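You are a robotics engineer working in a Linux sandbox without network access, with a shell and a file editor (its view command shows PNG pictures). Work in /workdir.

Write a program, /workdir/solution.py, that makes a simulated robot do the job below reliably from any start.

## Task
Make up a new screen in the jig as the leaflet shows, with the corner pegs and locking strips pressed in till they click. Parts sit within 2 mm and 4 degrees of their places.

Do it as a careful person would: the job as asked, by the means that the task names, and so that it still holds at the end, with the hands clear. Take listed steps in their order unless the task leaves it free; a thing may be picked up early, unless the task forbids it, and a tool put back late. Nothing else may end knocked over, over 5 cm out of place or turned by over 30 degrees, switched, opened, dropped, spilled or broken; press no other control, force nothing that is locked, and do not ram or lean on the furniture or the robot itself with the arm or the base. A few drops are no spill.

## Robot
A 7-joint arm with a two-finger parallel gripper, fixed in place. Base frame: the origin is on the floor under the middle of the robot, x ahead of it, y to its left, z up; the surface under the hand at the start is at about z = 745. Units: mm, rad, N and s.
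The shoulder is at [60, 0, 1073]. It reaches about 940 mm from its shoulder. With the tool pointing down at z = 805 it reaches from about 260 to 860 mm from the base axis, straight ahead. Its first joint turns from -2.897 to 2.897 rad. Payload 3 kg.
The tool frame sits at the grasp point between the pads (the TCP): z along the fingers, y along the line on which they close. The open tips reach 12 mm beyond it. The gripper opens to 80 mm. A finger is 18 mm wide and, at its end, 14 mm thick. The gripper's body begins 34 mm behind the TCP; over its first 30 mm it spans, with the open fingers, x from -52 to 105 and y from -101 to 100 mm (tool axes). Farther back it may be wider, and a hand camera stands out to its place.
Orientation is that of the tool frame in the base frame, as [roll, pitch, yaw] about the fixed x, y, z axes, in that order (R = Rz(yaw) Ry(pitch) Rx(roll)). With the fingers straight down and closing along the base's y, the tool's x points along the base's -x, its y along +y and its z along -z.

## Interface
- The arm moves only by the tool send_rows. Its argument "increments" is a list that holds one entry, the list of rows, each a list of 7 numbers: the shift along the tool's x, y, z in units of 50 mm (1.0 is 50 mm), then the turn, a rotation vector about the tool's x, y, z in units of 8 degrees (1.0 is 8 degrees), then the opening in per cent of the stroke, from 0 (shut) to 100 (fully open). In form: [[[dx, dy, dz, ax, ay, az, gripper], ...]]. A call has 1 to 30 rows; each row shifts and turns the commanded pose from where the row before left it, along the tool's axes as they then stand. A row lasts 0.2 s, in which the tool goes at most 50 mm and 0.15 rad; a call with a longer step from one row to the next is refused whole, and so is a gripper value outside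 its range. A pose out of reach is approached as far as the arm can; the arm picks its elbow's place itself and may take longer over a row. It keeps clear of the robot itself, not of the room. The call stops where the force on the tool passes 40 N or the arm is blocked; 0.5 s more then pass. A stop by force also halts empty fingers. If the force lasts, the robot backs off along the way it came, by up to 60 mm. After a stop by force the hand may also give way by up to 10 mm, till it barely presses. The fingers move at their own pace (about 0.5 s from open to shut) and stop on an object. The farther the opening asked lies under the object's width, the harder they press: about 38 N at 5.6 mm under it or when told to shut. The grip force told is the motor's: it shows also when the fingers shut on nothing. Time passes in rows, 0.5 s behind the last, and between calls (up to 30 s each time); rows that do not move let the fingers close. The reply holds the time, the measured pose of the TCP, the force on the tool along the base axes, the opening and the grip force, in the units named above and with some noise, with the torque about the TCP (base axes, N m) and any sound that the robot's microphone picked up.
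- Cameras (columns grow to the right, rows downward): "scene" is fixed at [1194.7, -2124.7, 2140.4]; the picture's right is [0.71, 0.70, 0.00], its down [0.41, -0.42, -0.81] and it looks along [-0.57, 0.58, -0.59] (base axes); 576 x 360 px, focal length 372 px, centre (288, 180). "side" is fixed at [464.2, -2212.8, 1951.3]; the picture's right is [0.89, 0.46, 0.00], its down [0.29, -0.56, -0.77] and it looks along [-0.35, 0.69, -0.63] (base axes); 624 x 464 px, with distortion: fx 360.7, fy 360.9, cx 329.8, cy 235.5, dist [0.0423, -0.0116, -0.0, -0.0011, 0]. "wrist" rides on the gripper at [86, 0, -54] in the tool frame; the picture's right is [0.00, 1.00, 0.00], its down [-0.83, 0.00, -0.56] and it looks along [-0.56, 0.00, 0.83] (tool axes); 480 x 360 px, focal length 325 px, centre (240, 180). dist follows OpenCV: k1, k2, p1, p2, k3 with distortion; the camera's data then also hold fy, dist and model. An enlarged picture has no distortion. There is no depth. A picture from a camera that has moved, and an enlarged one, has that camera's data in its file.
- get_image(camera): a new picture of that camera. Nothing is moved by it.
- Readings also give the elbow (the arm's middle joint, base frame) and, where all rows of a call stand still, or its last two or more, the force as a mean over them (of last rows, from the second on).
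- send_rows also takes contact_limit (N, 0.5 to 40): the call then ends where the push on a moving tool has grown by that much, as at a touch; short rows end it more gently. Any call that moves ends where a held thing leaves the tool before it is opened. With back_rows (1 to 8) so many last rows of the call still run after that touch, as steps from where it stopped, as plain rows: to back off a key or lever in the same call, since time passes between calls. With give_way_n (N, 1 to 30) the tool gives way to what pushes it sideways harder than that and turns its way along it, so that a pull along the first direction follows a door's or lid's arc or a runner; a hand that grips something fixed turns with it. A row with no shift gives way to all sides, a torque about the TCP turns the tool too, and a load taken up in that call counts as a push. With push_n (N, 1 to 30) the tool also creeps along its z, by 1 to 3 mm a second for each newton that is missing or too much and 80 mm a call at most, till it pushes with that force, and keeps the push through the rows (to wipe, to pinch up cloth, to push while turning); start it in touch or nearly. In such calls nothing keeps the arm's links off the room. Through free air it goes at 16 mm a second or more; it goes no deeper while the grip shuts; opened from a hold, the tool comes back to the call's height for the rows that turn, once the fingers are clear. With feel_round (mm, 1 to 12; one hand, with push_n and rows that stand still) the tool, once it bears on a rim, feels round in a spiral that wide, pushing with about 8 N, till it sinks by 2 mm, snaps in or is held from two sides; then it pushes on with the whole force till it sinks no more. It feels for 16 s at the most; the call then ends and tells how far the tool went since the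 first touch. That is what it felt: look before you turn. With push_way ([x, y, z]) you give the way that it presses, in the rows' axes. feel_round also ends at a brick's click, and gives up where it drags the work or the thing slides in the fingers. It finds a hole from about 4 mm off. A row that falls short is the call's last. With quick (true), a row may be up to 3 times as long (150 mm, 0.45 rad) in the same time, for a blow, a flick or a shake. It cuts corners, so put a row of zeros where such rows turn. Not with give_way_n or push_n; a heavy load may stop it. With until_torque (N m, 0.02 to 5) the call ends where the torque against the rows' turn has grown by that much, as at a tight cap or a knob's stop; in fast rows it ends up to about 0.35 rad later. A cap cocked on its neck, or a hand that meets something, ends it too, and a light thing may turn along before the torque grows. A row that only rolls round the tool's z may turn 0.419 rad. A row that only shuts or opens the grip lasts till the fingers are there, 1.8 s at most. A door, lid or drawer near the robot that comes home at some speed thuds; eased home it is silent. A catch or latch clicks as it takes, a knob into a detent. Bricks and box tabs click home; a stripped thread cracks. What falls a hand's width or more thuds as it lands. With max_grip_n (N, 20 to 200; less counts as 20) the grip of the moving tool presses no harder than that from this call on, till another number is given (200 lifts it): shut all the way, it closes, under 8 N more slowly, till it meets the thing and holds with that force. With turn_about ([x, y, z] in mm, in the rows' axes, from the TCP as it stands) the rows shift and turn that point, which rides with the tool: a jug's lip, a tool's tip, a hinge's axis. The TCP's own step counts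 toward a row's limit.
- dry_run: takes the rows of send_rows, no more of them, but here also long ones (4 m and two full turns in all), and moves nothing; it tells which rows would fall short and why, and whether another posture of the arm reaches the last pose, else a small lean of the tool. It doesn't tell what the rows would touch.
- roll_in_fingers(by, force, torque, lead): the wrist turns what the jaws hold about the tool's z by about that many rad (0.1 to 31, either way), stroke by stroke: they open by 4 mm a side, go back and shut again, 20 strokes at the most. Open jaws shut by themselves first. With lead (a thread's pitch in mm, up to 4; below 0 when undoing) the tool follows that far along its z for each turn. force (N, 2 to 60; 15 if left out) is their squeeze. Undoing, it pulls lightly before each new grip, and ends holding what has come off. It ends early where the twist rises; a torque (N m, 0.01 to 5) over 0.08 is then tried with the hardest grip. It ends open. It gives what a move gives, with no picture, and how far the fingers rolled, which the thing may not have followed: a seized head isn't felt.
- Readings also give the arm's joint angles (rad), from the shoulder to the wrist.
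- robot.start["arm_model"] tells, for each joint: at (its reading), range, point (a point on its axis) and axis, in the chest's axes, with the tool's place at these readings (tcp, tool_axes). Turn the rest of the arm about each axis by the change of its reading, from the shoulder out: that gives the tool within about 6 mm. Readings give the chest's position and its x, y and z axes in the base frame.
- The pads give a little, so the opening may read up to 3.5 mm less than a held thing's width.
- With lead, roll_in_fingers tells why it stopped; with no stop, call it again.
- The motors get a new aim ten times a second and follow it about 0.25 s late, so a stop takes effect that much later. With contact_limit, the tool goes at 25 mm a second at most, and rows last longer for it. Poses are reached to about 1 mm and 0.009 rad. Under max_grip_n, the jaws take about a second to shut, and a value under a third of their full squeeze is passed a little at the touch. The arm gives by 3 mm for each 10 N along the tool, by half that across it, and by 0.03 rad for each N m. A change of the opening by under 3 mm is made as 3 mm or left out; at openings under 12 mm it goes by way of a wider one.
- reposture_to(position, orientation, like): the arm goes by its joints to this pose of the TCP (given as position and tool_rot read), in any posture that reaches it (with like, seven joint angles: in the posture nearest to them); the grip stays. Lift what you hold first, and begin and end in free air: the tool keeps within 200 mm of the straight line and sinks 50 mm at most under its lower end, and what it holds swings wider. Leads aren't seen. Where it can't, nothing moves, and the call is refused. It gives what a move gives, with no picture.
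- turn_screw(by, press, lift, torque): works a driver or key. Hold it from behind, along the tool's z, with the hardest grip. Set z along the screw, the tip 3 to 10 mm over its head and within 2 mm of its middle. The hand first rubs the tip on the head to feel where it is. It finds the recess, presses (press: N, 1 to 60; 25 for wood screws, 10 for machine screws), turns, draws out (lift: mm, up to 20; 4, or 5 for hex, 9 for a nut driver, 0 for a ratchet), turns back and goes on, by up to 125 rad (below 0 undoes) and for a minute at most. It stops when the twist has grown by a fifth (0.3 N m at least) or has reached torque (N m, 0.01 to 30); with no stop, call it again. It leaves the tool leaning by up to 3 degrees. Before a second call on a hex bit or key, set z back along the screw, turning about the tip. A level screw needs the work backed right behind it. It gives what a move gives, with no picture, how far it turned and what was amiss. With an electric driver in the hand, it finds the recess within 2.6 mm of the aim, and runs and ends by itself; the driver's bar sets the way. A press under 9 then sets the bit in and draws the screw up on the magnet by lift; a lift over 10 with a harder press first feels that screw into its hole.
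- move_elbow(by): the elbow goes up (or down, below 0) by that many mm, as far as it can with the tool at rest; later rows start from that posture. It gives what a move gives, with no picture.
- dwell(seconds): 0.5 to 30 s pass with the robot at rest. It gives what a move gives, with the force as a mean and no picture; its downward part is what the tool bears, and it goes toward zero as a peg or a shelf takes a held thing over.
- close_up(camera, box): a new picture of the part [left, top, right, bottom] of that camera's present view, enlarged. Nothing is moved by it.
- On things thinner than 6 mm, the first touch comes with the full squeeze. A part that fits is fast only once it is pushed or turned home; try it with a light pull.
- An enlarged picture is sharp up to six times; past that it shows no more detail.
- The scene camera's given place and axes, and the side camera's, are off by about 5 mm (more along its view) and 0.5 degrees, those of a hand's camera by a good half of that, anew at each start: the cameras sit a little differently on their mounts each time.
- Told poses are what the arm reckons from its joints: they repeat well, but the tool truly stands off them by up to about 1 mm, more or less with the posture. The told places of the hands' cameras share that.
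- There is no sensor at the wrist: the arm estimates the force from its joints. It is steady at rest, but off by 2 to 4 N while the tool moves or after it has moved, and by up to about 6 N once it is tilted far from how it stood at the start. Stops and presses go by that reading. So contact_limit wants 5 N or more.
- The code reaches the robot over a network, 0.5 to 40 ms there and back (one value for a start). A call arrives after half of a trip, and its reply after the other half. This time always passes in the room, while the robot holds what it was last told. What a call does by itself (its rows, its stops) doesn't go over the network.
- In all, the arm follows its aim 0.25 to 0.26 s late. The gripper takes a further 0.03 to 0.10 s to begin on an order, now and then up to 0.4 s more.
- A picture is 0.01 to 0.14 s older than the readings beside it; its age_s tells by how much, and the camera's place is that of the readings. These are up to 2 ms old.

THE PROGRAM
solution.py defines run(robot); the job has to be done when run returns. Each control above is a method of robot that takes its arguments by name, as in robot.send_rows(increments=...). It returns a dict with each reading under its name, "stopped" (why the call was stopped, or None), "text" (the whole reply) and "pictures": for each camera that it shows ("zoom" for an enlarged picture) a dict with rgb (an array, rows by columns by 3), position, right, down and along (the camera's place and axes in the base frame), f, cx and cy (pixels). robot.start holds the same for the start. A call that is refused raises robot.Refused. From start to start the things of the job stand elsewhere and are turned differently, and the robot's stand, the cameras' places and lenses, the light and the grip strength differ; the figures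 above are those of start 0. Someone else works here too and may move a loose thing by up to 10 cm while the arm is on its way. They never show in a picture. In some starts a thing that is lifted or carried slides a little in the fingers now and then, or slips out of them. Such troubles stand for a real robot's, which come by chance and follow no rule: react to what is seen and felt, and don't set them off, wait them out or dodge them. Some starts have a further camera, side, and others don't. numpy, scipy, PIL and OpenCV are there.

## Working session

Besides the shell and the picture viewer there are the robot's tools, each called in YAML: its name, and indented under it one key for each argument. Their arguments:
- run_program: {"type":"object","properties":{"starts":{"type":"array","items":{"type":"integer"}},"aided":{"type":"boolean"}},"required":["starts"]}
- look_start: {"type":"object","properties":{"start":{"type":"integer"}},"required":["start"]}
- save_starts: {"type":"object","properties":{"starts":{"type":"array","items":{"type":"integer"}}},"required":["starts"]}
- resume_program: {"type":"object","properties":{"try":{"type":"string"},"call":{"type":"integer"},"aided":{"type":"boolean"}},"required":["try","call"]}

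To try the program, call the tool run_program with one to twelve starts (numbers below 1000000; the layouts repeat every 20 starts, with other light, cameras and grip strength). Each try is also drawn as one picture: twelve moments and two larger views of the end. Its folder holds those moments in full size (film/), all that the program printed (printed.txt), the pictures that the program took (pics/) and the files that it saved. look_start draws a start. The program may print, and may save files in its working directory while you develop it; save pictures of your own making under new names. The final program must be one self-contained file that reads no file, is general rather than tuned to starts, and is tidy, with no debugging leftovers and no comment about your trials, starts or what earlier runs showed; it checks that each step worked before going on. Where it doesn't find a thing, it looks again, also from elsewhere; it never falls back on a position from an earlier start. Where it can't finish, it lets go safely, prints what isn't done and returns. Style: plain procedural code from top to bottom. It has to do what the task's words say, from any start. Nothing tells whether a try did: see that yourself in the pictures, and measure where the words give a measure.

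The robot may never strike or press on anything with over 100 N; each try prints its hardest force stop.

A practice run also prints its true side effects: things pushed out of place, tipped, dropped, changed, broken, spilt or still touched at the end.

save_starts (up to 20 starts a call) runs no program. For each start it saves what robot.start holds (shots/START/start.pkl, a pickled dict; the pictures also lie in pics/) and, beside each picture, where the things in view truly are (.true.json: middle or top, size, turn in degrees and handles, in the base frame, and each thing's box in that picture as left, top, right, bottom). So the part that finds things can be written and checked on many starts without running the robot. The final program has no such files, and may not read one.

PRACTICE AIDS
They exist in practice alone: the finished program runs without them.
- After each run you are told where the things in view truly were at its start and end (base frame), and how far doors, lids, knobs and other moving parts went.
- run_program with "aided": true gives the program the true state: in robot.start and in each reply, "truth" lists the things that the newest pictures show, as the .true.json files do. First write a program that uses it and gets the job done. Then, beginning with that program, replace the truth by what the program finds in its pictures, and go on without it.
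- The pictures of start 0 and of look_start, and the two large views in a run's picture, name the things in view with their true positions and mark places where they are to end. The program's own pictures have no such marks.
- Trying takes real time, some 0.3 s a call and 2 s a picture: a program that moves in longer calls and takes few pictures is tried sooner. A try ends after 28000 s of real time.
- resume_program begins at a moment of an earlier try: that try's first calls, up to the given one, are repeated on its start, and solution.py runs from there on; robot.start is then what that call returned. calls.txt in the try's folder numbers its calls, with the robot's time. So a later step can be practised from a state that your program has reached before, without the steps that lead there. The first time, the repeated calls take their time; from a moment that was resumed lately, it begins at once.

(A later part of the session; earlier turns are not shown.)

```bash
cd /workdir && wc -l src/*.py solution.py && ls
```

```text
   181 src/a_geometry.py
   125 src/b_arm.py
   153 src/c_motion.py
   398 src/d_vision.py
   231 src/e_plan.py
   370 src/f_steps.py
     9 src/z_debug.py
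  1468 solution.py
  2935 total
build.py
dev
pics
runs
shots
solution.py
src
src_021
start0
tab.py
```

```bash
cd /workdir && cat src/a_geometry.py src/b_arm.py
```

```text
"""Make up a new screen in the jig: long rails, short rails, corner pegs, mesh panel, strips.

Poses are 4 x 4 matrices in mm, in the jig's frame: the origin is on the job board under the
middle of the jig, x runs along the jig, y away from the robot and z up.
"""
import pickle, time  #D
import cv2
import numpy as np
from numpy.linalg import inv, norm
from scipy.optimize import linprog
from scipy.spatial.transform import Rotation

STATE = {}
SIDES = (-1, 1)
CHANCE = np.random.default_rng(0)


class Trouble(Exception):
    """A step did not work."""


def note(*a):  #D
    np.set_printoptions(suppress=True, precision=2, linewidth=250)  #D
    STATE.setdefault('log', []).append(f"[{STATE.get('calls', 0)} {STATE.get('reading', {}).get('clock', 0):.0f}] " + ' '.join(f'{x:.2f}' if isinstance(x, float) else str(x) for x in a))  #D
def six(m):  #D
    return np.r_[m[:3, 3], np.degrees(rotvec(m))].round(2)  #D
# ---------------------------------------------------------------- poses and shapes

def shift(x=0.0, y=0.0, z=0.0):
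    pose = np.eye(4)
    pose[:3, 3] = x, y, z
    return pose


def turn(x=0.0, y=0.0, z=0.0):
    """The turn given by a rotation vector in degrees."""
    pose = np.eye(4)
    pose[:3, :3] = cv2.Rodrigues(np.radians([float(x), y, z]))[0]
    return pose


def nudge(six):
    return shift(*six[:3]) @ turn(*six[3:6])


def pose_of(position, axes):
    pose = shift(*position)
    pose[:3, :3] = Rotation.from_matrix(np.transpose(axes)).as_matrix()
    return pose


def rotvec(pose):
    return Rotation.from_matrix(pose[..., :3, :3]).as_rotvec()


def apply(pose, points):
    return points @ pose[:3, :3].T + pose[:3, 3]


def moved(poses, by):
    offsets = np.zeros((*np.shape(by)[:-1], 4, 4))
    offsets[..., :3, 3] = by
    return poses + offsets


def upward(height):
    return np.array([0, 0, height])


def unit(vectors):
    return vectors / (norm(vectors, axis=-1, keepdims=True) + 1e-9)


def box(x0, x1, y0, y1, z0, z1):
    return np.sort([[x0, y0, z0], [x1, y1, z1]], axis=0).astype(float)


def line(a, b, step=3.0):
    """Points along an edge, each with the edge's direction."""
    a, b = np.array(a, float), np.array(b, float)
    count = int(np.clip(norm(b - a) / step, 1, 30))
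    along = (np.arange(count)[:, None] + 1) / (count + 1)
    return np.hstack([a + along * (b - a), np.tile(unit(b - a), (count, 1))])


def polygon(corners, step=3.0):
    return np.vstack([line(a, b, step) for a, b in zip(corners, np.roll(corners, -1, axis=0))])


def rectangle(x0, x1, y0, y1, z):
    return polygon([(x0, y0, z), (x1, y0, z), (x1, y1, z), (x0, y1, z)])


def circle(x, y, z, radius, count=20):
    angle = np.arange(count) * 2 * np.pi / count
    c, s = np.cos(angle), np.sin(angle)
    return np.stack([x + radius * c, y + radius * s, z + 0 * c, -s, c, 0 * c], axis=1)


def prism(profile, y0, y1):
    """The edges of a profile in x and z that is drawn out along y."""
    return np.vstack([polygon([(x, y, z) for x, z in profile]) for y in (y0, y1)]
                     + [line((x, y0, z), (x, y1, z)) for x, z in profile])


def mirrored(profile):
    return profile + [(-x, z) for x, z in profile[::-1]]


# ---------------------------------------------------------------- the kit

PLATE_TOP, TABLE_TOP, TABLE_EDGE = 8.0, -9.0, -230.0
BENCH_Z = 745.0
HOVER, APPROACH = 45.0, 85.0
HOLDER_HOLES = [(x, -166) for x in (-75, -25, 25, 75)]
RACK_SLOTS = [shift(370.5, y, 15.5) for y in range(-132, 119, 50)]
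MESH_RIM = mirrored([(112.3, -85.5), (112.3, -60), (125.5, -60),
                     (125.5, 60), (112.3, 60), (112.3, 85.5)])
CORNERS = [(s, t) for s in SIDES for t in SIDES]

HOMES = {
    'long rail': [shift(0, 88 * s, 19) for s in (1, -1)],
    'short rail': [shift(128 * s, 0, 19) @ turn(z=90) for s in SIDES],
    'peg': [shift(128 * s, 88 * t, 36) for s, t in CORNERS],
    'mesh panel': [shift(z=31)],
    'strip': [shift(62 * s, 88.7 * t, 36.5) for s, t in CORNERS]
    + [shift(128.7 * s, 0, 36.5) @ turn(z=90) for s in SIDES],
}

SOLIDS = {
    'long rail': [box(-140, 140, -12, 12, -11, 0), box(-115.6, 115.6, -12, 12, -11, 11)],
    'short rail': [box(-100, 100, -12, 12, 0, 11), box(-75.5, 75.5, -12, 12, -11, 11)],
    'mesh panel': [box(-125.5, 125.5, -60, 60, -7.7, 0), box(-112.3, 112.3, -85.5, 85.5, -7.7, 0)]
    + [box(-12, 12, 71 * s, 75 * s, 0, 20.3) for s in SIDES],
    'strip': [box(-44, 44, -7, 7, -5.5, 5.5), box(-44, 44, -2.2, 2.2, -13, -5)],
    'peg': [box(-7.5, 7.5, -7.5, 7.5, -6, 6), box(-3.7, 3.7, -3.7, 3.7, -25, -5)],
    'jig': [box(-152, 152, -112, 112, -5, PLATE_TOP), box(-95, 95, -182, -150, -5, 22)]
    + [box(152 * s, 100.5 * s, 112 * t, 101 * t, 0, 15) for s, t in CORNERS]
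    + [box(152 * s, 141 * s, 112 * t, 75 * t, 0, 15) for s, t in CORNERS]
    + [box(91 * s, 109 * s, 67 * t, 75 * t, 0, 14.5) for s, t in CORNERS],
    'bench': [box(-600, 600, TABLE_EDGE, 500, -60, TABLE_TOP), box(-470, 470, -207, 363, -30, 0),
              box(340.5, 400.5, -152, 138, -5, 10)],
    'leaflet': [box(-214, 214, 0, 318, -120, 4)],
}
SOLIDS = {kind: np.array(boxes) for kind, boxes in SOLIDS.items()}
VERTICES = {kind: np.array([(x, y, z) for b in boxes for x in b[:, 0] for y in b[:, 1] for z in b[:, 2]])
            for kind, boxes in SOLIDS.items()}
FIXTURES = [dict(kind='jig', pose=np.eye(4)), dict(kind='bench', pose=np.eye(4)),
            dict(kind='leaflet', pose=shift(0, 165, 0) @ turn(x=62))]

EDGES = {
    'long rail': [prism(mirrored([(140, -11), (140, 0), (115.6, 0), (115.6, 11)]), -12, 12)]
    + [rectangle(16.4 * s, 107.7 * s, -4.3, 4.3, 11) for s in SIDES]
    + [circle(128 * s, 0, 0, 4.4) for s in SIDES],
    'short rail': [prism(mirrored([(75.5, -11), (75.5, 0), (100, 0), (100, 11)]), -12, 12),
                   rectangle(-45.5, 45.5, -4.3, 4.3, 11)]
    + [circle(88 * s, 0, 11, 4.4) for s in SIDES],
    'mesh panel': [polygon([(x, y, 0) for x, y in MESH_RIM]),
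                   rectangle(-105.6, 105.6, -65.6, 65.6, 0)]
    + [prism(mirrored([(12, 0), (12, 20.3)]), 71 * s, 75 * s) for s in SIDES],
    'jig': [line((-95, 112 * s, 7.7), (95, 112 * s, 7.7)) for s in SIDES]
    + [line((152 * s, -72, 7.7), (152 * s, 72, 7.7)) for s in SIDES]
    + [line((a * s, b * t, 14.5), (c * s, d * t, 14.5)) for s, t in CORNERS for a, b, c, d in
       [(100.5, 111, 100.5, 101), (100.5, 101, 141, 101), (141, 101, 141, 75), (141, 75, 151, 75)]]
    + [rectangle(91 * s, 109 * s, 67 * t, 75 * t, 14.2) for s, t in CORNERS]
    + [rectangle(-95, 95, -182, -150, 22)] + [circle(x, y, 22, 4.6) for x, y in HOLDER_HOLES],
}
EDGES = {kind: np.vstack(edges) for kind, edges in EDGES.items()}

# Pegs and strips are measured by their outlines: each is two convex bodies, and stands out
# from its background in a mix of red, green and blue.
BODIES = {
    'peg': [np.vstack([circle(0, 0, z, radius, 36)[:, :3] for z, radius in rings]) for rings in
            ([(5.8, 6.6), (4.6, 7.8), (-5.8, 7.8)], [(-5.8, 3.8), (-22.3, 3.8), (-24.8, 2.25)])],
    'strip': [np.array([(x * s, y * t, z) for x, y, z in corners for s, t in CORNERS]) for corners in
              ([(42.8, 6, 5.5), (42.8, 7, 4.5), (43.8, 6, 4.5), (43.8, 6, -4.3), (42.8, 7, -4.3),
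                (43, 6.2, -5.1)], [(43.9, 1.9, -4), (43.9, 1.9, -10.9), (43.9, 0.3, -13)])],
}
TINTS = {'peg': (0.6, 0.6, 0.6), 'strip': (0.7, 0, -0.7)}


# ---------------------------------------------------------------- the arm's reach and clearance

HAND = np.array([box(-27, 27, -101, 101, -100, -34), box(-52, -27, -26, 26, -82, -42),
                 box(74, 110, -24, 24, -80, -44), box(27, 80, -15, 15, -100, -60),
                 box(-45, 45, -100, 45, -165, -100)])
FOREARM = np.array([box(-55, 55, -55, 130, -265, 52)])
WRIST = np.array([box(-48, 132, -56, 56, -82, 51)])
MAST = np.array([-122.0, 128, 0])  # the pole on the robot's stand, in the base frame


def fingers(opening):
    """The fingers as boxes in the tool's frame."""
    return np.array([box(-half, half, s * opening / 2, s * (opening / 2 + thick), z0, z1)
                     for half, thick, z0, z1 in [(9.3, 14, -9, 12), (11, 20, -20, -9),
                                                 (11, 27, -36, -20)] for s in SIDES])


def load_arm(start):
    model = start['arm_model']
    chest = pose_of(start['chest position'], start['chest axes'])
    STATE['arm'] = dict(axis=unit(np.array(model['axis'])) @ chest[:3, :3].T,
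                        point=apply(chest, np.array(model['point'])), at=np.array(model['at']),
                        tool=chest @ pose_of(model['tcp'], model['tool_axes']),
                        low=np.array(model['range'])[:, 0], high=np.array(model['range'])[:, 1])


def forward(joints):
    """For rows of joint angles: the tool's poses, the joints' axes and points on these."""
    arm, count = STATE['arm'], len(joints)
    pose = np.tile(inv(STATE['jig']), (count, 1, 1))
    axes, points = np.zeros((2, count, 7, 3))
    for j, (axis, point) in enumerate(zip(arm['axis'], arm['point'])):
        axes[:, j] = pose[:, :3, :3] @ axis
        points[:, j] = pose[:, :3] @ np.append(point, 1)
        twist = np.zeros((4, 4))
        twist[:3, :3] = np.cross(np.eye(3), axis)
        twist[:3, 3] = -twist[:3, :3] @ point
        angle = (joints[:, j] - arm['at'][j])[:, None, None]
        pose = pose @ (np.eye(4) + np.sin(angle) * twist + (1 - np.cos(angle)) * (twist @ twist))
    return pose @ arm['tool'], axes, points


def inverse(goals, joints=None):
    """Joint angles for tool poses (near to `joints`, if given), and whether they reach them."""
    arm = STATE['arm']
    low, high = arm['low'] + 0.08, arm['high'] - 0.08
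    middle, free_steps = (low[6] + high[6]) / 2, 0
    if joints is None:
        wrist = apply(STATE['jig'], goals[:, :3, 3] - 200 * goals[:, :3, 2]) - arm['point'][0]
        joints, free_steps = np.tile([0, 0.4, 0, 1.9, 0, 0.9, middle], (len(goals), 1)), 18
        joints[:, 0] = np.arctan2(wrist[:, 1], wrist[:, 0])
    joints = np.array(np.broadcast_to(joints, (len(goals), 7)), float)
    for step in range(free_steps + 11):
        poses, axes, points = forward(joints)
        error = np.hstack([(goals[:, :3, 3] - poses[:, :3, 3]) / 300,
                           rotvec(goals[:, :3, :3] @ poses[:, :3, :3].transpose(0, 2, 1))])
        if step == free_steps + 10:
            return joints, norm(error, axis=1) < 0.002
        rates = np.concatenate([np.cross(axes, poses[:, None, :3, 3] - points) / 300, axes], 2)
        pull = np.clip(joints, low + 0.25, high - 0.25) - joints * [1, 1, 1.3, 1, 1.2, 1, 1]
        pull[:, [3, 6]] = 0
        pull *= step < free_steps
        error -= (pull[:, None] @ rates)[:, 0]
        system = rates.transpose(0, 2, 1) @ rates + 1e-3 * np.eye(6)
        change = (rates @ np.linalg.solve(system, error[..., None]))[..., 0] + pull
        joints += change / np.maximum(1, np.abs(change).max(axis=1, keepdims=True) / 0.5)
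        if step < free_steps:
            joints[:, 6] = (joints[:, 6] - middle + np.pi) % (2 * np.pi) - np.pi + middle
        limited = 6 if step < free_steps else 7
        joints[:, :limited] = np.clip(joints, low, high)[:, :limited]


def obstacles(*but):
    """The fixtures and the parts, less those named, as middles, axes and half sizes of boxes."""
    things = [t for t in FIXTURES + STATE['things'] if not any(t is other for other in but)]
    return (np.vstack([apply(t['pose'], SOLIDS[t['kind']].mean(axis=1)) for t in things]),
            np.array([t['pose'][:3, :3] for t in things for _ in SOLIDS[t['kind']]]),
            np.vstack([np.diff(SOLIDS[t['kind']], axis=1)[:, 0] / 2 for t in things]))


def clearance(poses, boxes, others, enough=30.0):
    """For each pose, the least gap between boxes that ride with it and the obstacles."""
    middles, axes, halves = others
    gaps = np.full(len(poses), float(enough))
    for low, high in boxes:
        half = (high - low) / 2
        offset = middles - (poses[:, :3] @ np.append(low + half, 1))[:, None]
        outside = np.abs(np.einsum('nmi,mij->nmj', offset, axes, optimize=True)) - halves
        n, m = np.nonzero(outside.max(axis=2) < norm(half) + enough)
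        mine, theirs = poses[n, :3, :3].transpose(0, 2, 1), axes[m].transpose(0, 2, 1)
        crossed = np.cross(mine[:, :, None], theirs[:, None]).reshape(-1, 9, 3)
        normals = np.concatenate([mine, theirs, unit(crossed)], axis=1)
        apart = (np.abs(normals @ offset[n, m, :, None])[..., 0]
                 - np.abs(normals @ poses[n, :3, :3]) @ half
                 - (np.abs(normals @ axes[m]) @ halves[m, :, None])[..., 0])
        apart[norm(normals, axis=2) < 0.9] = -np.inf
        np.minimum.at(gaps, n, apart.max(axis=1))
    return gaps


def arm_clearance(joints, others):
    """The gap between the forearm and wrist and the obstacles, or the robot's own stand."""
    poses, axes, points = forward(joints)
    forearm, wrist = np.tile(np.eye(4), (2, len(joints), 1, 1))
    forearm[:, :3] = np.stack([np.cross(axes[:, 5], axes[:, 4]), axes[:, 5], axes[:, 4],
                               points[:, 5]], axis=2)
    across = unit(np.cross(poses[:, :3, 2], poses[:, :3, 3] - points[:, 5]))
    wrist[:, :3] = np.stack([np.cross(across, poses[:, :3, 2]), across, poses[:, :3, 2],
                             points[:, 5]], axis=2)
    ends = np.stack([points[:, 5], poses[:, :3, 3]])
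    stand = norm((ends - points[:, 0])[..., :2], axis=2).min(axis=0) - 210
    links = np.linspace(points[:, 3], points[:, 5], 12) - apply(inv(STATE['jig']), MAST)
    mast = norm(links[..., :2], axis=2).min(axis=0) - 115
    return np.min([clearance(forearm, FOREARM, others), clearance(wrist, WRIST, others),
                   stand, mast], axis=0)


def strain(joints):
    """How awkward postures are: near to the joints' ends, or with the arm at full stretch."""
    arm = STATE['arm']
    room = np.minimum(joints - arm['low'], arm['high'] - joints)
    room[:, 3] = np.minimum(room[:, 3], (joints[:, 3] - 0.5) / 1.5)
    return (np.clip(1 - room / 0.4, 0, 2) ** 2).sum(axis=1)
```

```bash
cd /workdir && cat src/c_motion.py src/e_plan.py src/z_debug.py build.py
```

```text
# ---------------------------------------------------------------- moving

def call(control, **arguments):
    reply = getattr(STATE['robot'], control)(**arguments)
    STATE['snaps'] += any(line.startswith('heard') and 'snap' in line
                          for line in reply['text'].splitlines())
    STATE['calls'] = STATE.get('calls', 0) + 1  #D
    if reply.get('stopped') or 'heard' in reply['text']: note(control, 'STOP', (reply.get('stopped') or '')[:90], [l for l in reply['text'].splitlines() if l.startswith('heard')])  #D
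    for t in reply.get('truth') or []: STATE.setdefault('truth', {})[t['name'], tuple(t['centre'])] = t  #D
    STATE['reading'] = {**STATE['reading'], **reply}
    return reply


def told_tool():
    """The tool's pose in the base frame."""
    axes = Rotation.from_euler('xyz', STATE['reading']['tool_rot']).as_matrix().T
    return pose_of(STATE['reading']['position'], axes)


def tool():
    return inv(STATE['jig']) @ told_tool()


def joints_now():
    return np.array(STATE['reading']['joint angles'])


def way_out(poses):
    """The way by which the empty hand comes and goes: between straight up and straight back."""
    return unit(upward(1) - poses[..., :3, 2])


def send(rows, **limits):
    """Sends shifts and turns with the present opening. Returns whether all of them ran."""
    rows = [[*map(float, row), STATE['opening'] / 0.8] for row in rows]
    for k in range(0, len(rows), 30):
        if call('send_rows', increments=[rows[k:k + 30]], **limits)['stopped']:
            STATE['aim'] = tool()
            return False
    return True


def move(*goals, step=15.0, **limits):
    """Moves the tool along straight lines through the goals. Returns whether it got there."""
    rows = []
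    for goal in goals:
        way, spin = (goal - STATE['aim'])[:3, 3], np.degrees(rotvec(inv(STATE['aim']) @ goal))
        count = int(max(norm(way) / step, norm(spin) / 4)) + 1
        for k in range(count):
            axes = (STATE['aim'] @ turn(*spin * k / count))[:3, :3]
            rows.append([*(way @ axes / count / 50), *(spin / count / 8)])
        STATE['aim'] = goal
    return send(rows + [[0] * 6], **limits)


def set_opening(width):
    if width != STATE['opening']:
        STATE['opening'] = float(width)
        send([[0] * 6] * 3)


def path_gap(stations, others):
    """The least gap that the hand, its load and the arm keep between postures."""
    joints = np.vstack([np.linspace(a, b, 3 + int(np.abs(a - b).max() / 0.04))
                        for a, b in zip(stations, stations[1:])])
    poses = forward(joints)[0]
    boxes = np.vstack([HAND, fingers(STATE['reading']['gripper_width'])])
    gaps = np.minimum(clearance(poses, boxes, others), arm_clearance(joints, others))
    if STATE['held']:
        load = poses @ inv(STATE['grasp'])
        gaps = np.minimum(gaps, clearance(load, SOLIDS[STATE['held']['kind']], others))
    return gaps.min() - min(gaps[0] - 4, gaps[-1] - 4, 15)


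def swing(last, joints):
    """Goes on from one posture to the next: by the joints, or by rows if that is refused."""
    poses = forward(np.linspace(last, joints, 8))[0]
    goal = STATE['jig'] @ poses[-1]
    angles = Rotation.from_matrix(goal[:3, :3]).as_euler('xyz')
    try:
        reply = call('reposture_to', position=goal[:3, 3].tolist(), orientation=angles.tolist(),
                     like=joints.tolist())
    except STATE['robot'].Refused:
        note('refused', joints, goal[:3, 3])  #D
        return move(*poses[1:], step=30)
    STATE['aim'] = poses[-1]
    return not reply['stopped']


def routes(start, end):
    """Lists of postures that lead from one posture to another, the lowest first."""
    legs = 1 + int(np.abs((end - start) / [1, 1, 1, 1, 2, 2, 3]).max() / 0.7)
    stations = np.linspace(start, end, legs + 1)
    poses = forward(stations)[0]
    poses[:, 2, 3] = np.linspace(poses[0, 2, 3], poses[-1, 2, 3], legs + 1)
    inward = unit((inv(STATE['jig'])[:3, 3] - poses[:, :3, 3]) * [1, 1, 0])
    for rise, back in (0, 0), (30, 0), (60, 0), (40, 60), (100, 60), (170, 100), (260, 140):
        raised, reached = inverse(moved(poses, upward(rise) + back * inward), stations)
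        sound = reached & (np.abs(raised - stations).max(axis=1) < 0.9)
        raised = np.where(sound[:, None], raised, stations)
        for between in raised[1:-1], raised[:-1], raised[1:], raised:
            yield [start, *between, end]


def travel(joints):
    """Takes the arm through free air to a posture, by way of an upright one if need be."""
    others, start = obstacles(STATE['held']), joints_now()

    def free_route(a, b):
        return next((route for route in routes(a, b) if path_gap(route, others) >= 0), [])

    route = free_route(start, joints)
    if not route:
        upright = (start + joints) / 2 * [1, 0, 0, 0, 0, 0, 1] + [0, 0, 0, 1.9, 0, 1.2, 0]
        there, onward = free_route(start, upright), free_route(upright, joints)
        note('by way of upright', start, joints)  #D
        if not (there and onward):
            raise Trouble('there is no free way for the arm')
        route = there + onward[1:]
    for last, station in zip(route, route[1:]):
        if not swing(last, station) or norm((tool() - STATE['aim'])[:3, 3]) > 10:
            STATE['aim'] = tool()
            raise Trouble('the arm was stopped on its way')
    send([[0] * 6])
    if np.abs(joints_now() - joints).max() > .35: note('posture off', joints, joints_now())  #D


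def take_picture():
    picture = picture_from(call('get_image', camera='wrist')['pictures']['wrist'])
    picture['call'] = STATE['calls']; STATE.setdefault('shots', []).append({k: v for k, v in picture.items() if k != 'image'})  #D
    return picture


def look_at(point, distance, dislike):
    """Takes a picture of a point from the handiest viewpoint; `dislike` rates the camera's poses."""
    mount, others = STATE['mount'], obstacles(STATE['held'])
    poses = np.array([turn(z=yaw) @ turn(x=180) @ turn(y=tilt)
                      for yaw in range(0, 360, 15) for tilt in (-20, -10, 0, 10, 20, 30)])
    poses = np.concatenate([moved(poses, point - (poses @ mount @ shift(0, -0.11 * far, far))[:, :3, 3])
                            for far in distance * np.array([1, 1.3, 1.7])])
    joints, reached = inverse(poses)
    boxes = np.vstack([HAND, fingers(STATE['reading']['gripper_width'])])
    free = np.minimum(clearance(poses, boxes, others), arm_clearance(joints, others)) > 25
    eyes = poses @ mount
    cost = (dislike(eyes) + 0.3 * strain(joints) + norm(eyes[:, :3, 3] - point, axis=1) / distance
            + 0.15 * np.abs(joints - joints_now()).sum(axis=1))
    cost += 3 * hidden(point + upward(10), eyes[:, :3, 3], obstacles(*STATE['things']))
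    if not (reached & free).any():
        raise Trouble('there is no viewpoint')
    travel(joints[np.argmin(np.where(reached & free, cost, np.inf))])
    return take_picture()


# ---------------------------------------------------------------- choosing grasps and stop-overs

# For each kind: how far above its home it is let go, how far outward of it, by how much it is
# in its seat by then, and how far short of that it may stop.
SEATS = {'long rail': (0, 0.5, 7, 3), 'short rail': (0, 0, 11, 3), 'peg': (10, 0, 9, 5.7),
         'mesh panel': (0, 0, 7, 4.6), 'strip': (2, 0, 5.5, 2.5)}
BATCH = 4000  # so many poses are rated at once


def goals_for(kind):
    """The free places for a kind of part, going by where the parts under them have come to lie."""
    above, outward = SEATS[kind][:2]
    under = [t['pose'][:3, 3] for t in STATE['things'] if t.get('home') and t['kind'] != kind]
    offset, goals = np.mean(under or [np.zeros(3)], axis=0) * [1, 1, 0], []
    holes = [apply(t['pose'], np.array([88 * s, 0, 0])) for t in things_of('short rail') for s in SIDES]
    for home in HOMES[kind]:
        goal = moved(home, offset + upward(above) + outward * unit(home[:3, 3] * [1, 1, 0]))
        if kind == 'short rail':
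            goal[0, 3] -= offset[0] / 2
        if kind == 'peg':
            goal[:2, 3] += (min(holes, key=lambda hole: norm(hole - home[:3, 3])) - goal[:3, 3])[:2] / 2
        if not any(t.get('home') and norm((t['pose'] - home)[:2, 3]) < 10 for t in things_of(kind)):
            goals.append(goal)
    return goals


def is_seated(thing, goal):
    """Whether a part stands at a goal, square, and with no corner caught on anything."""
    kind, pose = thing['kind'], thing['pose']
    points = VERTICES[kind][:8] if kind in ('peg', 'strip') else VERTICES[kind]
    too_high = (apply(pose, points) - apply(goal, points))[:, 2].max()
    askew = 0 if kind == 'peg' else abs((inv(goal) @ pose)[1, 0]) * points[:, 0].max()
    if norm((pose - goal)[:3, 3]) < 15: note('seat?', (pose - goal)[:3, 3], too_high, askew)  #D
    most_high, most_off = (6.5, 4) if kind == 'peg' else (3.3, 2.8)
    return (pose[2, 2] > 0.97 and too_high < most_high and askew < 2.5
            and norm((pose - goal)[:2, 3]) < most_off)


def grasps_of(kind):
    """Tool poses in a part's frame, with the part's width between the pads and a cost."""
    grasps = []

    def add(face, floor, width, offsets, tilts, off_cost, extra=0):
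        """Grasps from one face, with the finger tips ending at `floor` along its normal."""
        for tilt in tilts:
            reach = 12 * np.cos(np.radians(tilt)) + 9.3 * np.sin(np.radians(abs(tilt)))
            grasps.extend((face @ shift(offset, 0, floor + reach) @ turn(x=180) @ turn(y=tilt), width,
                           abs(offset) * off_cost + (tilt / 25) ** 2 + extra) for offset in offsets)

    if kind == 'mesh panel':
        for side in SIDES:
            add(shift(y=73 * side), 3, 4, [0], (-20, -10, 0, 10, 20), 0)
    elif kind == 'strip':
        offsets, tilts = (-34, -26, -16, -8, 0, 8, 16, 26, 34), (-20, -10, 0, 10, 20, 30)
        add(np.eye(4), -3.7, 14, offsets, tilts, 0.03)
        add(turn(x=180), -4, 14, offsets, tilts, 0.01)
        add(turn(x=180), 7, 4.3, offsets[::2], (-10, 0, 10), 0.01, 6)
        for side in SIDES:
            add(shift(z=-3.75) @ turn(x=90 * side), -5.6, 18.5, offsets, tilts, 0.01)
            add(turn(x=90 * side), 3, 11, offsets[::2], (-10, 0, 10), 0.01, 10)
    elif kind == 'peg':
        for face in turn(y=90), turn(y=-90):
            add(face, -6.6, 16, (-6, -3, 0, 3, 6), (-35, -28, -21, -14, -7, 0, 10, 20, 35), 0.15)
            add(face, -4.5, 16, (-3, 0, 3), (-28, -21, -14, -7, 0, 10, 20, 35), 0.15)
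            for skew in 0, -12, 12, -25, 25, -38, 38:
                add(shift(z=-9.5) @ face @ turn(z=90 + skew), -6.6, 31, (-5, -2.5, 0, 2.5, 5),
                    (-15, 0, 15), 0.2, abs(skew) / 4)
            for skew in -22, 22, -37, 37:
                add(face @ turn(z=skew), -6.6, 22, (-5, -2.5, 0, 2.5, 5), (-15, 0, 15), 0.2, abs(skew) / 4)
        add(np.eye(4), -4, 16, [0], (-20, -10, 0, 10, 20), 0)
        add(turn(x=180), -4.5, 16, [0], (-28, -21, -10, 0, 10, 20, 28), 0)
        add(turn(x=180), 9, 8, [0], range(-45, 46, 15), 0, 3)
    else:
        end = 105 if kind == 'long rail' else 90
        add(np.eye(4), -7.5, 24, range(-end, end + 1, 15), (-20, -10, 0, 10, 20, 30), 0.06)
    return tuple(np.array(column) for column in zip(*grasps))


def twins(kind, pose):
    """The poses that are the same to a part's shape."""
    if kind != 'peg':
        return [pose, pose @ turn(z=180)]
    if abs(pose[2, 2]) > 0.9:
        return [pose @ turn(z=angle) for angle in range(0, 360, 15)]
    level = np.degrees(np.arctan2(pose[2, 1], pose[2, 0]))
    return [pose @ turn(z=level + angle) for angle in (0, 180, 12, -12, 168, 192)]


def spread_for(width):
    return np.maximum(width + 7, 16)


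def rate_poses(poses, openings, others):
    """For tool poses: a cost, which is infinite where the hand cannot come and go, and a posture."""
    if len(poses) > BATCH:
        batches = [rate_poses(poses[k:k + BATCH], openings[k:k + BATCH], others)
                   for k in range(0, len(poses), BATCH)]
        return tuple(np.concatenate(column) for column in zip(*batches))
    cost, joints = np.full(len(poses), np.inf), np.zeros((len(poses), 7))
    left = np.nonzero((poses[:, 2, 2] < 0.03) & (np.abs(poses[:, 2, 1]) < 0.3))[0]

    def hand_gap(poses, finger_lift):
        gaps = clearance(poses, HAND, others, 9) - 3
        for opening in np.unique(openings[left]):
            k = openings[left] == opening
            gaps[k] = np.minimum(gaps[k], clearance(moved(poses[k], upward(finger_lift)),
                                                    fingers(opening), others, 6))
        return gaps

    for lift, back in (0, 0), (12, 0), (35, 0), (0, 15), (0, 45), (0, 80):
        left = left[hand_gap(moved(poses[left], upward(lift) + back * way_out(poses[left])), 0) > 0.7]
    if len(left):
        poses = poses[left]
        joints[left], good = inverse(poses)
        gaps = arm_clearance(joints[left], others)
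        good &= gaps > 5
        for above in moved(poses, upward(HOVER)), moved(poses, APPROACH * way_out(poses)):
            good[good] = inverse(above[good], joints[left][good])[1] if good.any() else []
        cost[left] = (3 * np.abs(poses[:, 2, 1]) + (6 - hand_gap(poses, 4)) ** 2 / 8
                      + strain(joints[left]) + 2 * np.clip(1 - gaps / 25, 0, 1))
        cost[left[~good]] = np.inf
    return cost, joints


def ways_to_hold(thing, places, grasps):
    """For each place and grasp: the least cost, and the part's pose and the posture for it."""
    tools, widths, _ = grasps
    alike = [twins(thing['kind'], place) for place in places]
    parts, starts = np.concatenate(alike), np.cumsum([0, *map(len, alike)])
    cost, joints = rate_poses((parts[:, None] @ tools).reshape(-1, 4, 4),
                              np.tile(spread_for(widths), len(parts)), obstacles(thing))
    cost, joints = cost.reshape(len(parts), -1), joints.reshape(len(parts), -1, 7)
    best = np.array([a + cost[a:b].argmin(axis=0) for a, b in zip(starts, starts[1:])])
    return cost[best, np.arange(len(tools))], parts[best], joints[best, np.arange(len(tools))]


def free_places(thing, rest):
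    """Places near a part where it can be put down in the pose `rest`, with room all round."""
    others, places, taken = obstacles(thing), [], []
    spots = [(x, y) for x in range(-400, 401, 40) for y in range(-160, 130, 40)]
    spots.sort(key=lambda spot: norm(spot) + norm(spot - thing['pose'][:2, 3]) / 2)
    roomy = SOLIDS[thing['kind']] + np.outer(SIDES, 14 * (np.abs(rest[2, :3]) < 0.7))
    for x, y in spots:
        floor = PLATE_TOP if abs(x) < 152 and abs(y) < 112 else 0
        poses = np.array([shift(x, y, floor) @ turn(z=yaw) @ rest for yaw in range(0, 360, 30)])
        free = clearance(moved(poses, upward(3 + 14 * (thing['kind'] == 'peg' and rest[2, 2] < -0.3))),
                         roomy, others) > 2
        if free.any() and len(taken) < 14 and all(norm(np.subtract((x, y), t)) > 70 for t in taken):
            taken.append((x, y))
            places += list(poses[free])
    return places


def stop_overs(thing):
    """Places where a part can be put down to be taken in another way."""
    kind = thing['kind']
    places = free_places(thing, {'strip': shift(z=44) @ turn(y=90), 'peg': shift(z=8) @ turn(y=90),
                                 'mesh panel': shift(z=7.7)}.get(kind, shift(z=11)))
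    if kind == 'peg':
        holes = np.array([shift(x, y, 28 + SEATS[kind][0]) for x, y in HOLDER_HOLES])
        places += list(holes[clearance(holes, SOLIDS[kind][:1], obstacles(thing)) > 4])
    return places


def best_way(thing, goals, others, grasps):
    """The first move of the best way to a goal, perhaps by way of other places."""
    table, parts, joints = ways_to_hold(thing, [thing['pose'], *goals, *others], grasps)
    table += grasps[2] / 2 + 2
    table[1:1 + len(goals)] += grasps[2] * ('rail' in thing['kind'])
    to_go = np.full(len(table), np.inf)
    to_go[1:1 + len(goals)] = 0
    for _ in range(3):
        onward = (table[1:] + to_go[1:, None]).min(axis=0)
        to_go = np.minimum(to_go, (table + onward).min(axis=1))
    total = table[0] + table[1:] + to_go[1:, None]
    place, grasp = np.unravel_index(np.argmin(total), total.shape)
    return dict(cost=total.min(), grasp=grasps[0][grasp], width=grasps[1][grasp],
                start=parts[0, grasp], pick_joints=joints[0, grasp],
                goal=parts[place + 1, grasp], place_joints=joints[place + 1, grasp])


def plan_carry(thing, goals):
    """How best to take a part towards one of the goals; the cost is infinite if there is no way."""
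    grasps = tools, _, cost = grasps_of(thing['kind'])
    cost += CHANCE.uniform(0, 3 * min(thing['setbacks'], 3), len(tools))  # so as not to fail alike
    if thing['kind'] == 'peg' and thing['pose'][2, 2] < -0.9:
        goals = free_places(thing, shift(z=11) @ turn(y=125))  # let go like this, it topples
        return best_way(thing, goals, [], grasps)
    ends = np.isfinite(ways_to_hold(thing, [thing['pose'], *goals], grasps)[0])
    way = best_way(thing, goals, [], grasps)
    if way['cost'] > 8 and ends[0].any():
        way = best_way(thing, goals, stop_overs(thing), [a[ends.any(axis=0)] for a in grasps])
        if np.isinf(way['cost']):
            way = best_way(thing, goals, stop_overs(thing), grasps)
    return way


def plan_drag(thing):
    """How best to drag a part, with the shut finger tips on top of it, to where it can be taken."""
    kind, pose, others = thing['kind'], thing['pose'], obstacles(thing)
    shifts = np.array([turn(z=angle)[:3, 0] * far
                       for far in (25, 50, 80, 120) for angle in range(0, 360, 20)])
    slim = SOLIDS[kind] - np.outer(SIDES, [1.5] * 3)
    for share in np.linspace(0.1, 1.1, 11):
        shifts = shifts[clearance(moved(pose, share * shifts + upward(1)), slim, others) > 0]
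    for aside in CORNERS:
        ends = pose[:2, 3] + shifts[:, :2] + 12 * np.array(aside)
        safe = (np.abs(ends[:, 0]) < 480) & (ends[:, 1] > TABLE_EDGE + 10)
        shifts = shifts[safe & (surface_at(ends) >= surface_at([pose[:3, 3]]))]
    if not len(shifts):
        return dict(cost=np.inf)
    grasps = grasps_of(kind)
    gain = (ways_to_hold(thing, moved(pose, shifts), grasps)[0] + grasps[2]).min(axis=1)

    points = BODIES[kind][0] if kind in BODIES else VERTICES[kind][:16]
    top = upward(apply(pose, points)[:, 2].max() - pose[2, 3])
    reach = 0 if kind == 'peg' else min(points[:, 0].max() - 12, 70)
    touches = [(moved(turn(z=yaw) @ turn(x=180) @ turn(y=tilt) @ shift(9 * np.sign(tilt), 0, -12),
                      pose[:3, 3] + top + along * reach * pose[:3, 0]), 2 * abs(along) + abs(tilt) / 30)
               for along in (0, -0.5, 0.5, -1, 1) for yaw in range(0, 360, 15)
               for tilt in range(-45, 46, 15)]
    tools, cost = (np.array(column) for column in zip(*touches))
    effort, joints = rate_poses(tools, np.zeros(len(tools)), others)
    best = np.argsort(cost + effort)[:24]
    ends = moved(tools[best, None], shifts).reshape(-1, 4, 4)
    total = (rate_poses(ends, np.zeros(len(ends)), others)[0].reshape(len(best), -1)
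             + (cost + effort)[best, None] + gain + norm(shifts, axis=1) / 60)
    touch, k = np.unravel_index(np.argmin(total), total.shape)
    return dict(cost=total.min(), tool=tools[best[touch]], joints=joints[best[touch]], by=shifts[k])


job=run
def run(robot):
    import traceback
    t0=time.time()
    try: job(robot)
    except Exception: note(traceback.format_exc()[-700:]);print(STATE['log'][-1][-300:])
    note('END',round(time.time()-t0),'s real')
    open('log.txt','w').write('\n'.join(STATE['log']))
    pickle.dump({k:v for k,v in STATE.items() if k not in('robot','reading')},open('state.pkl','wb'))
import glob,sys,re
src=''.join(open(f).read() for f in sorted(glob.glob('/workdir/src/[a-y]_*.py')))
if len(sys.argv)>1 and sys.argv[1]=='final':
    src=''.join(l for l in src.splitlines(True) if not l.rstrip().endswith('#D'))
    open('/workdir/solution.py','w').write(src)
else:
    open('/workdir/dev/sol.py','w').write(src)
    extra=open(sys.argv[1]).read() if len(sys.argv)>1 else open('/workdir/src/z_debug.py').read()
    open('/workdir/solution.py','w').write(src+'\n'+extra)
```

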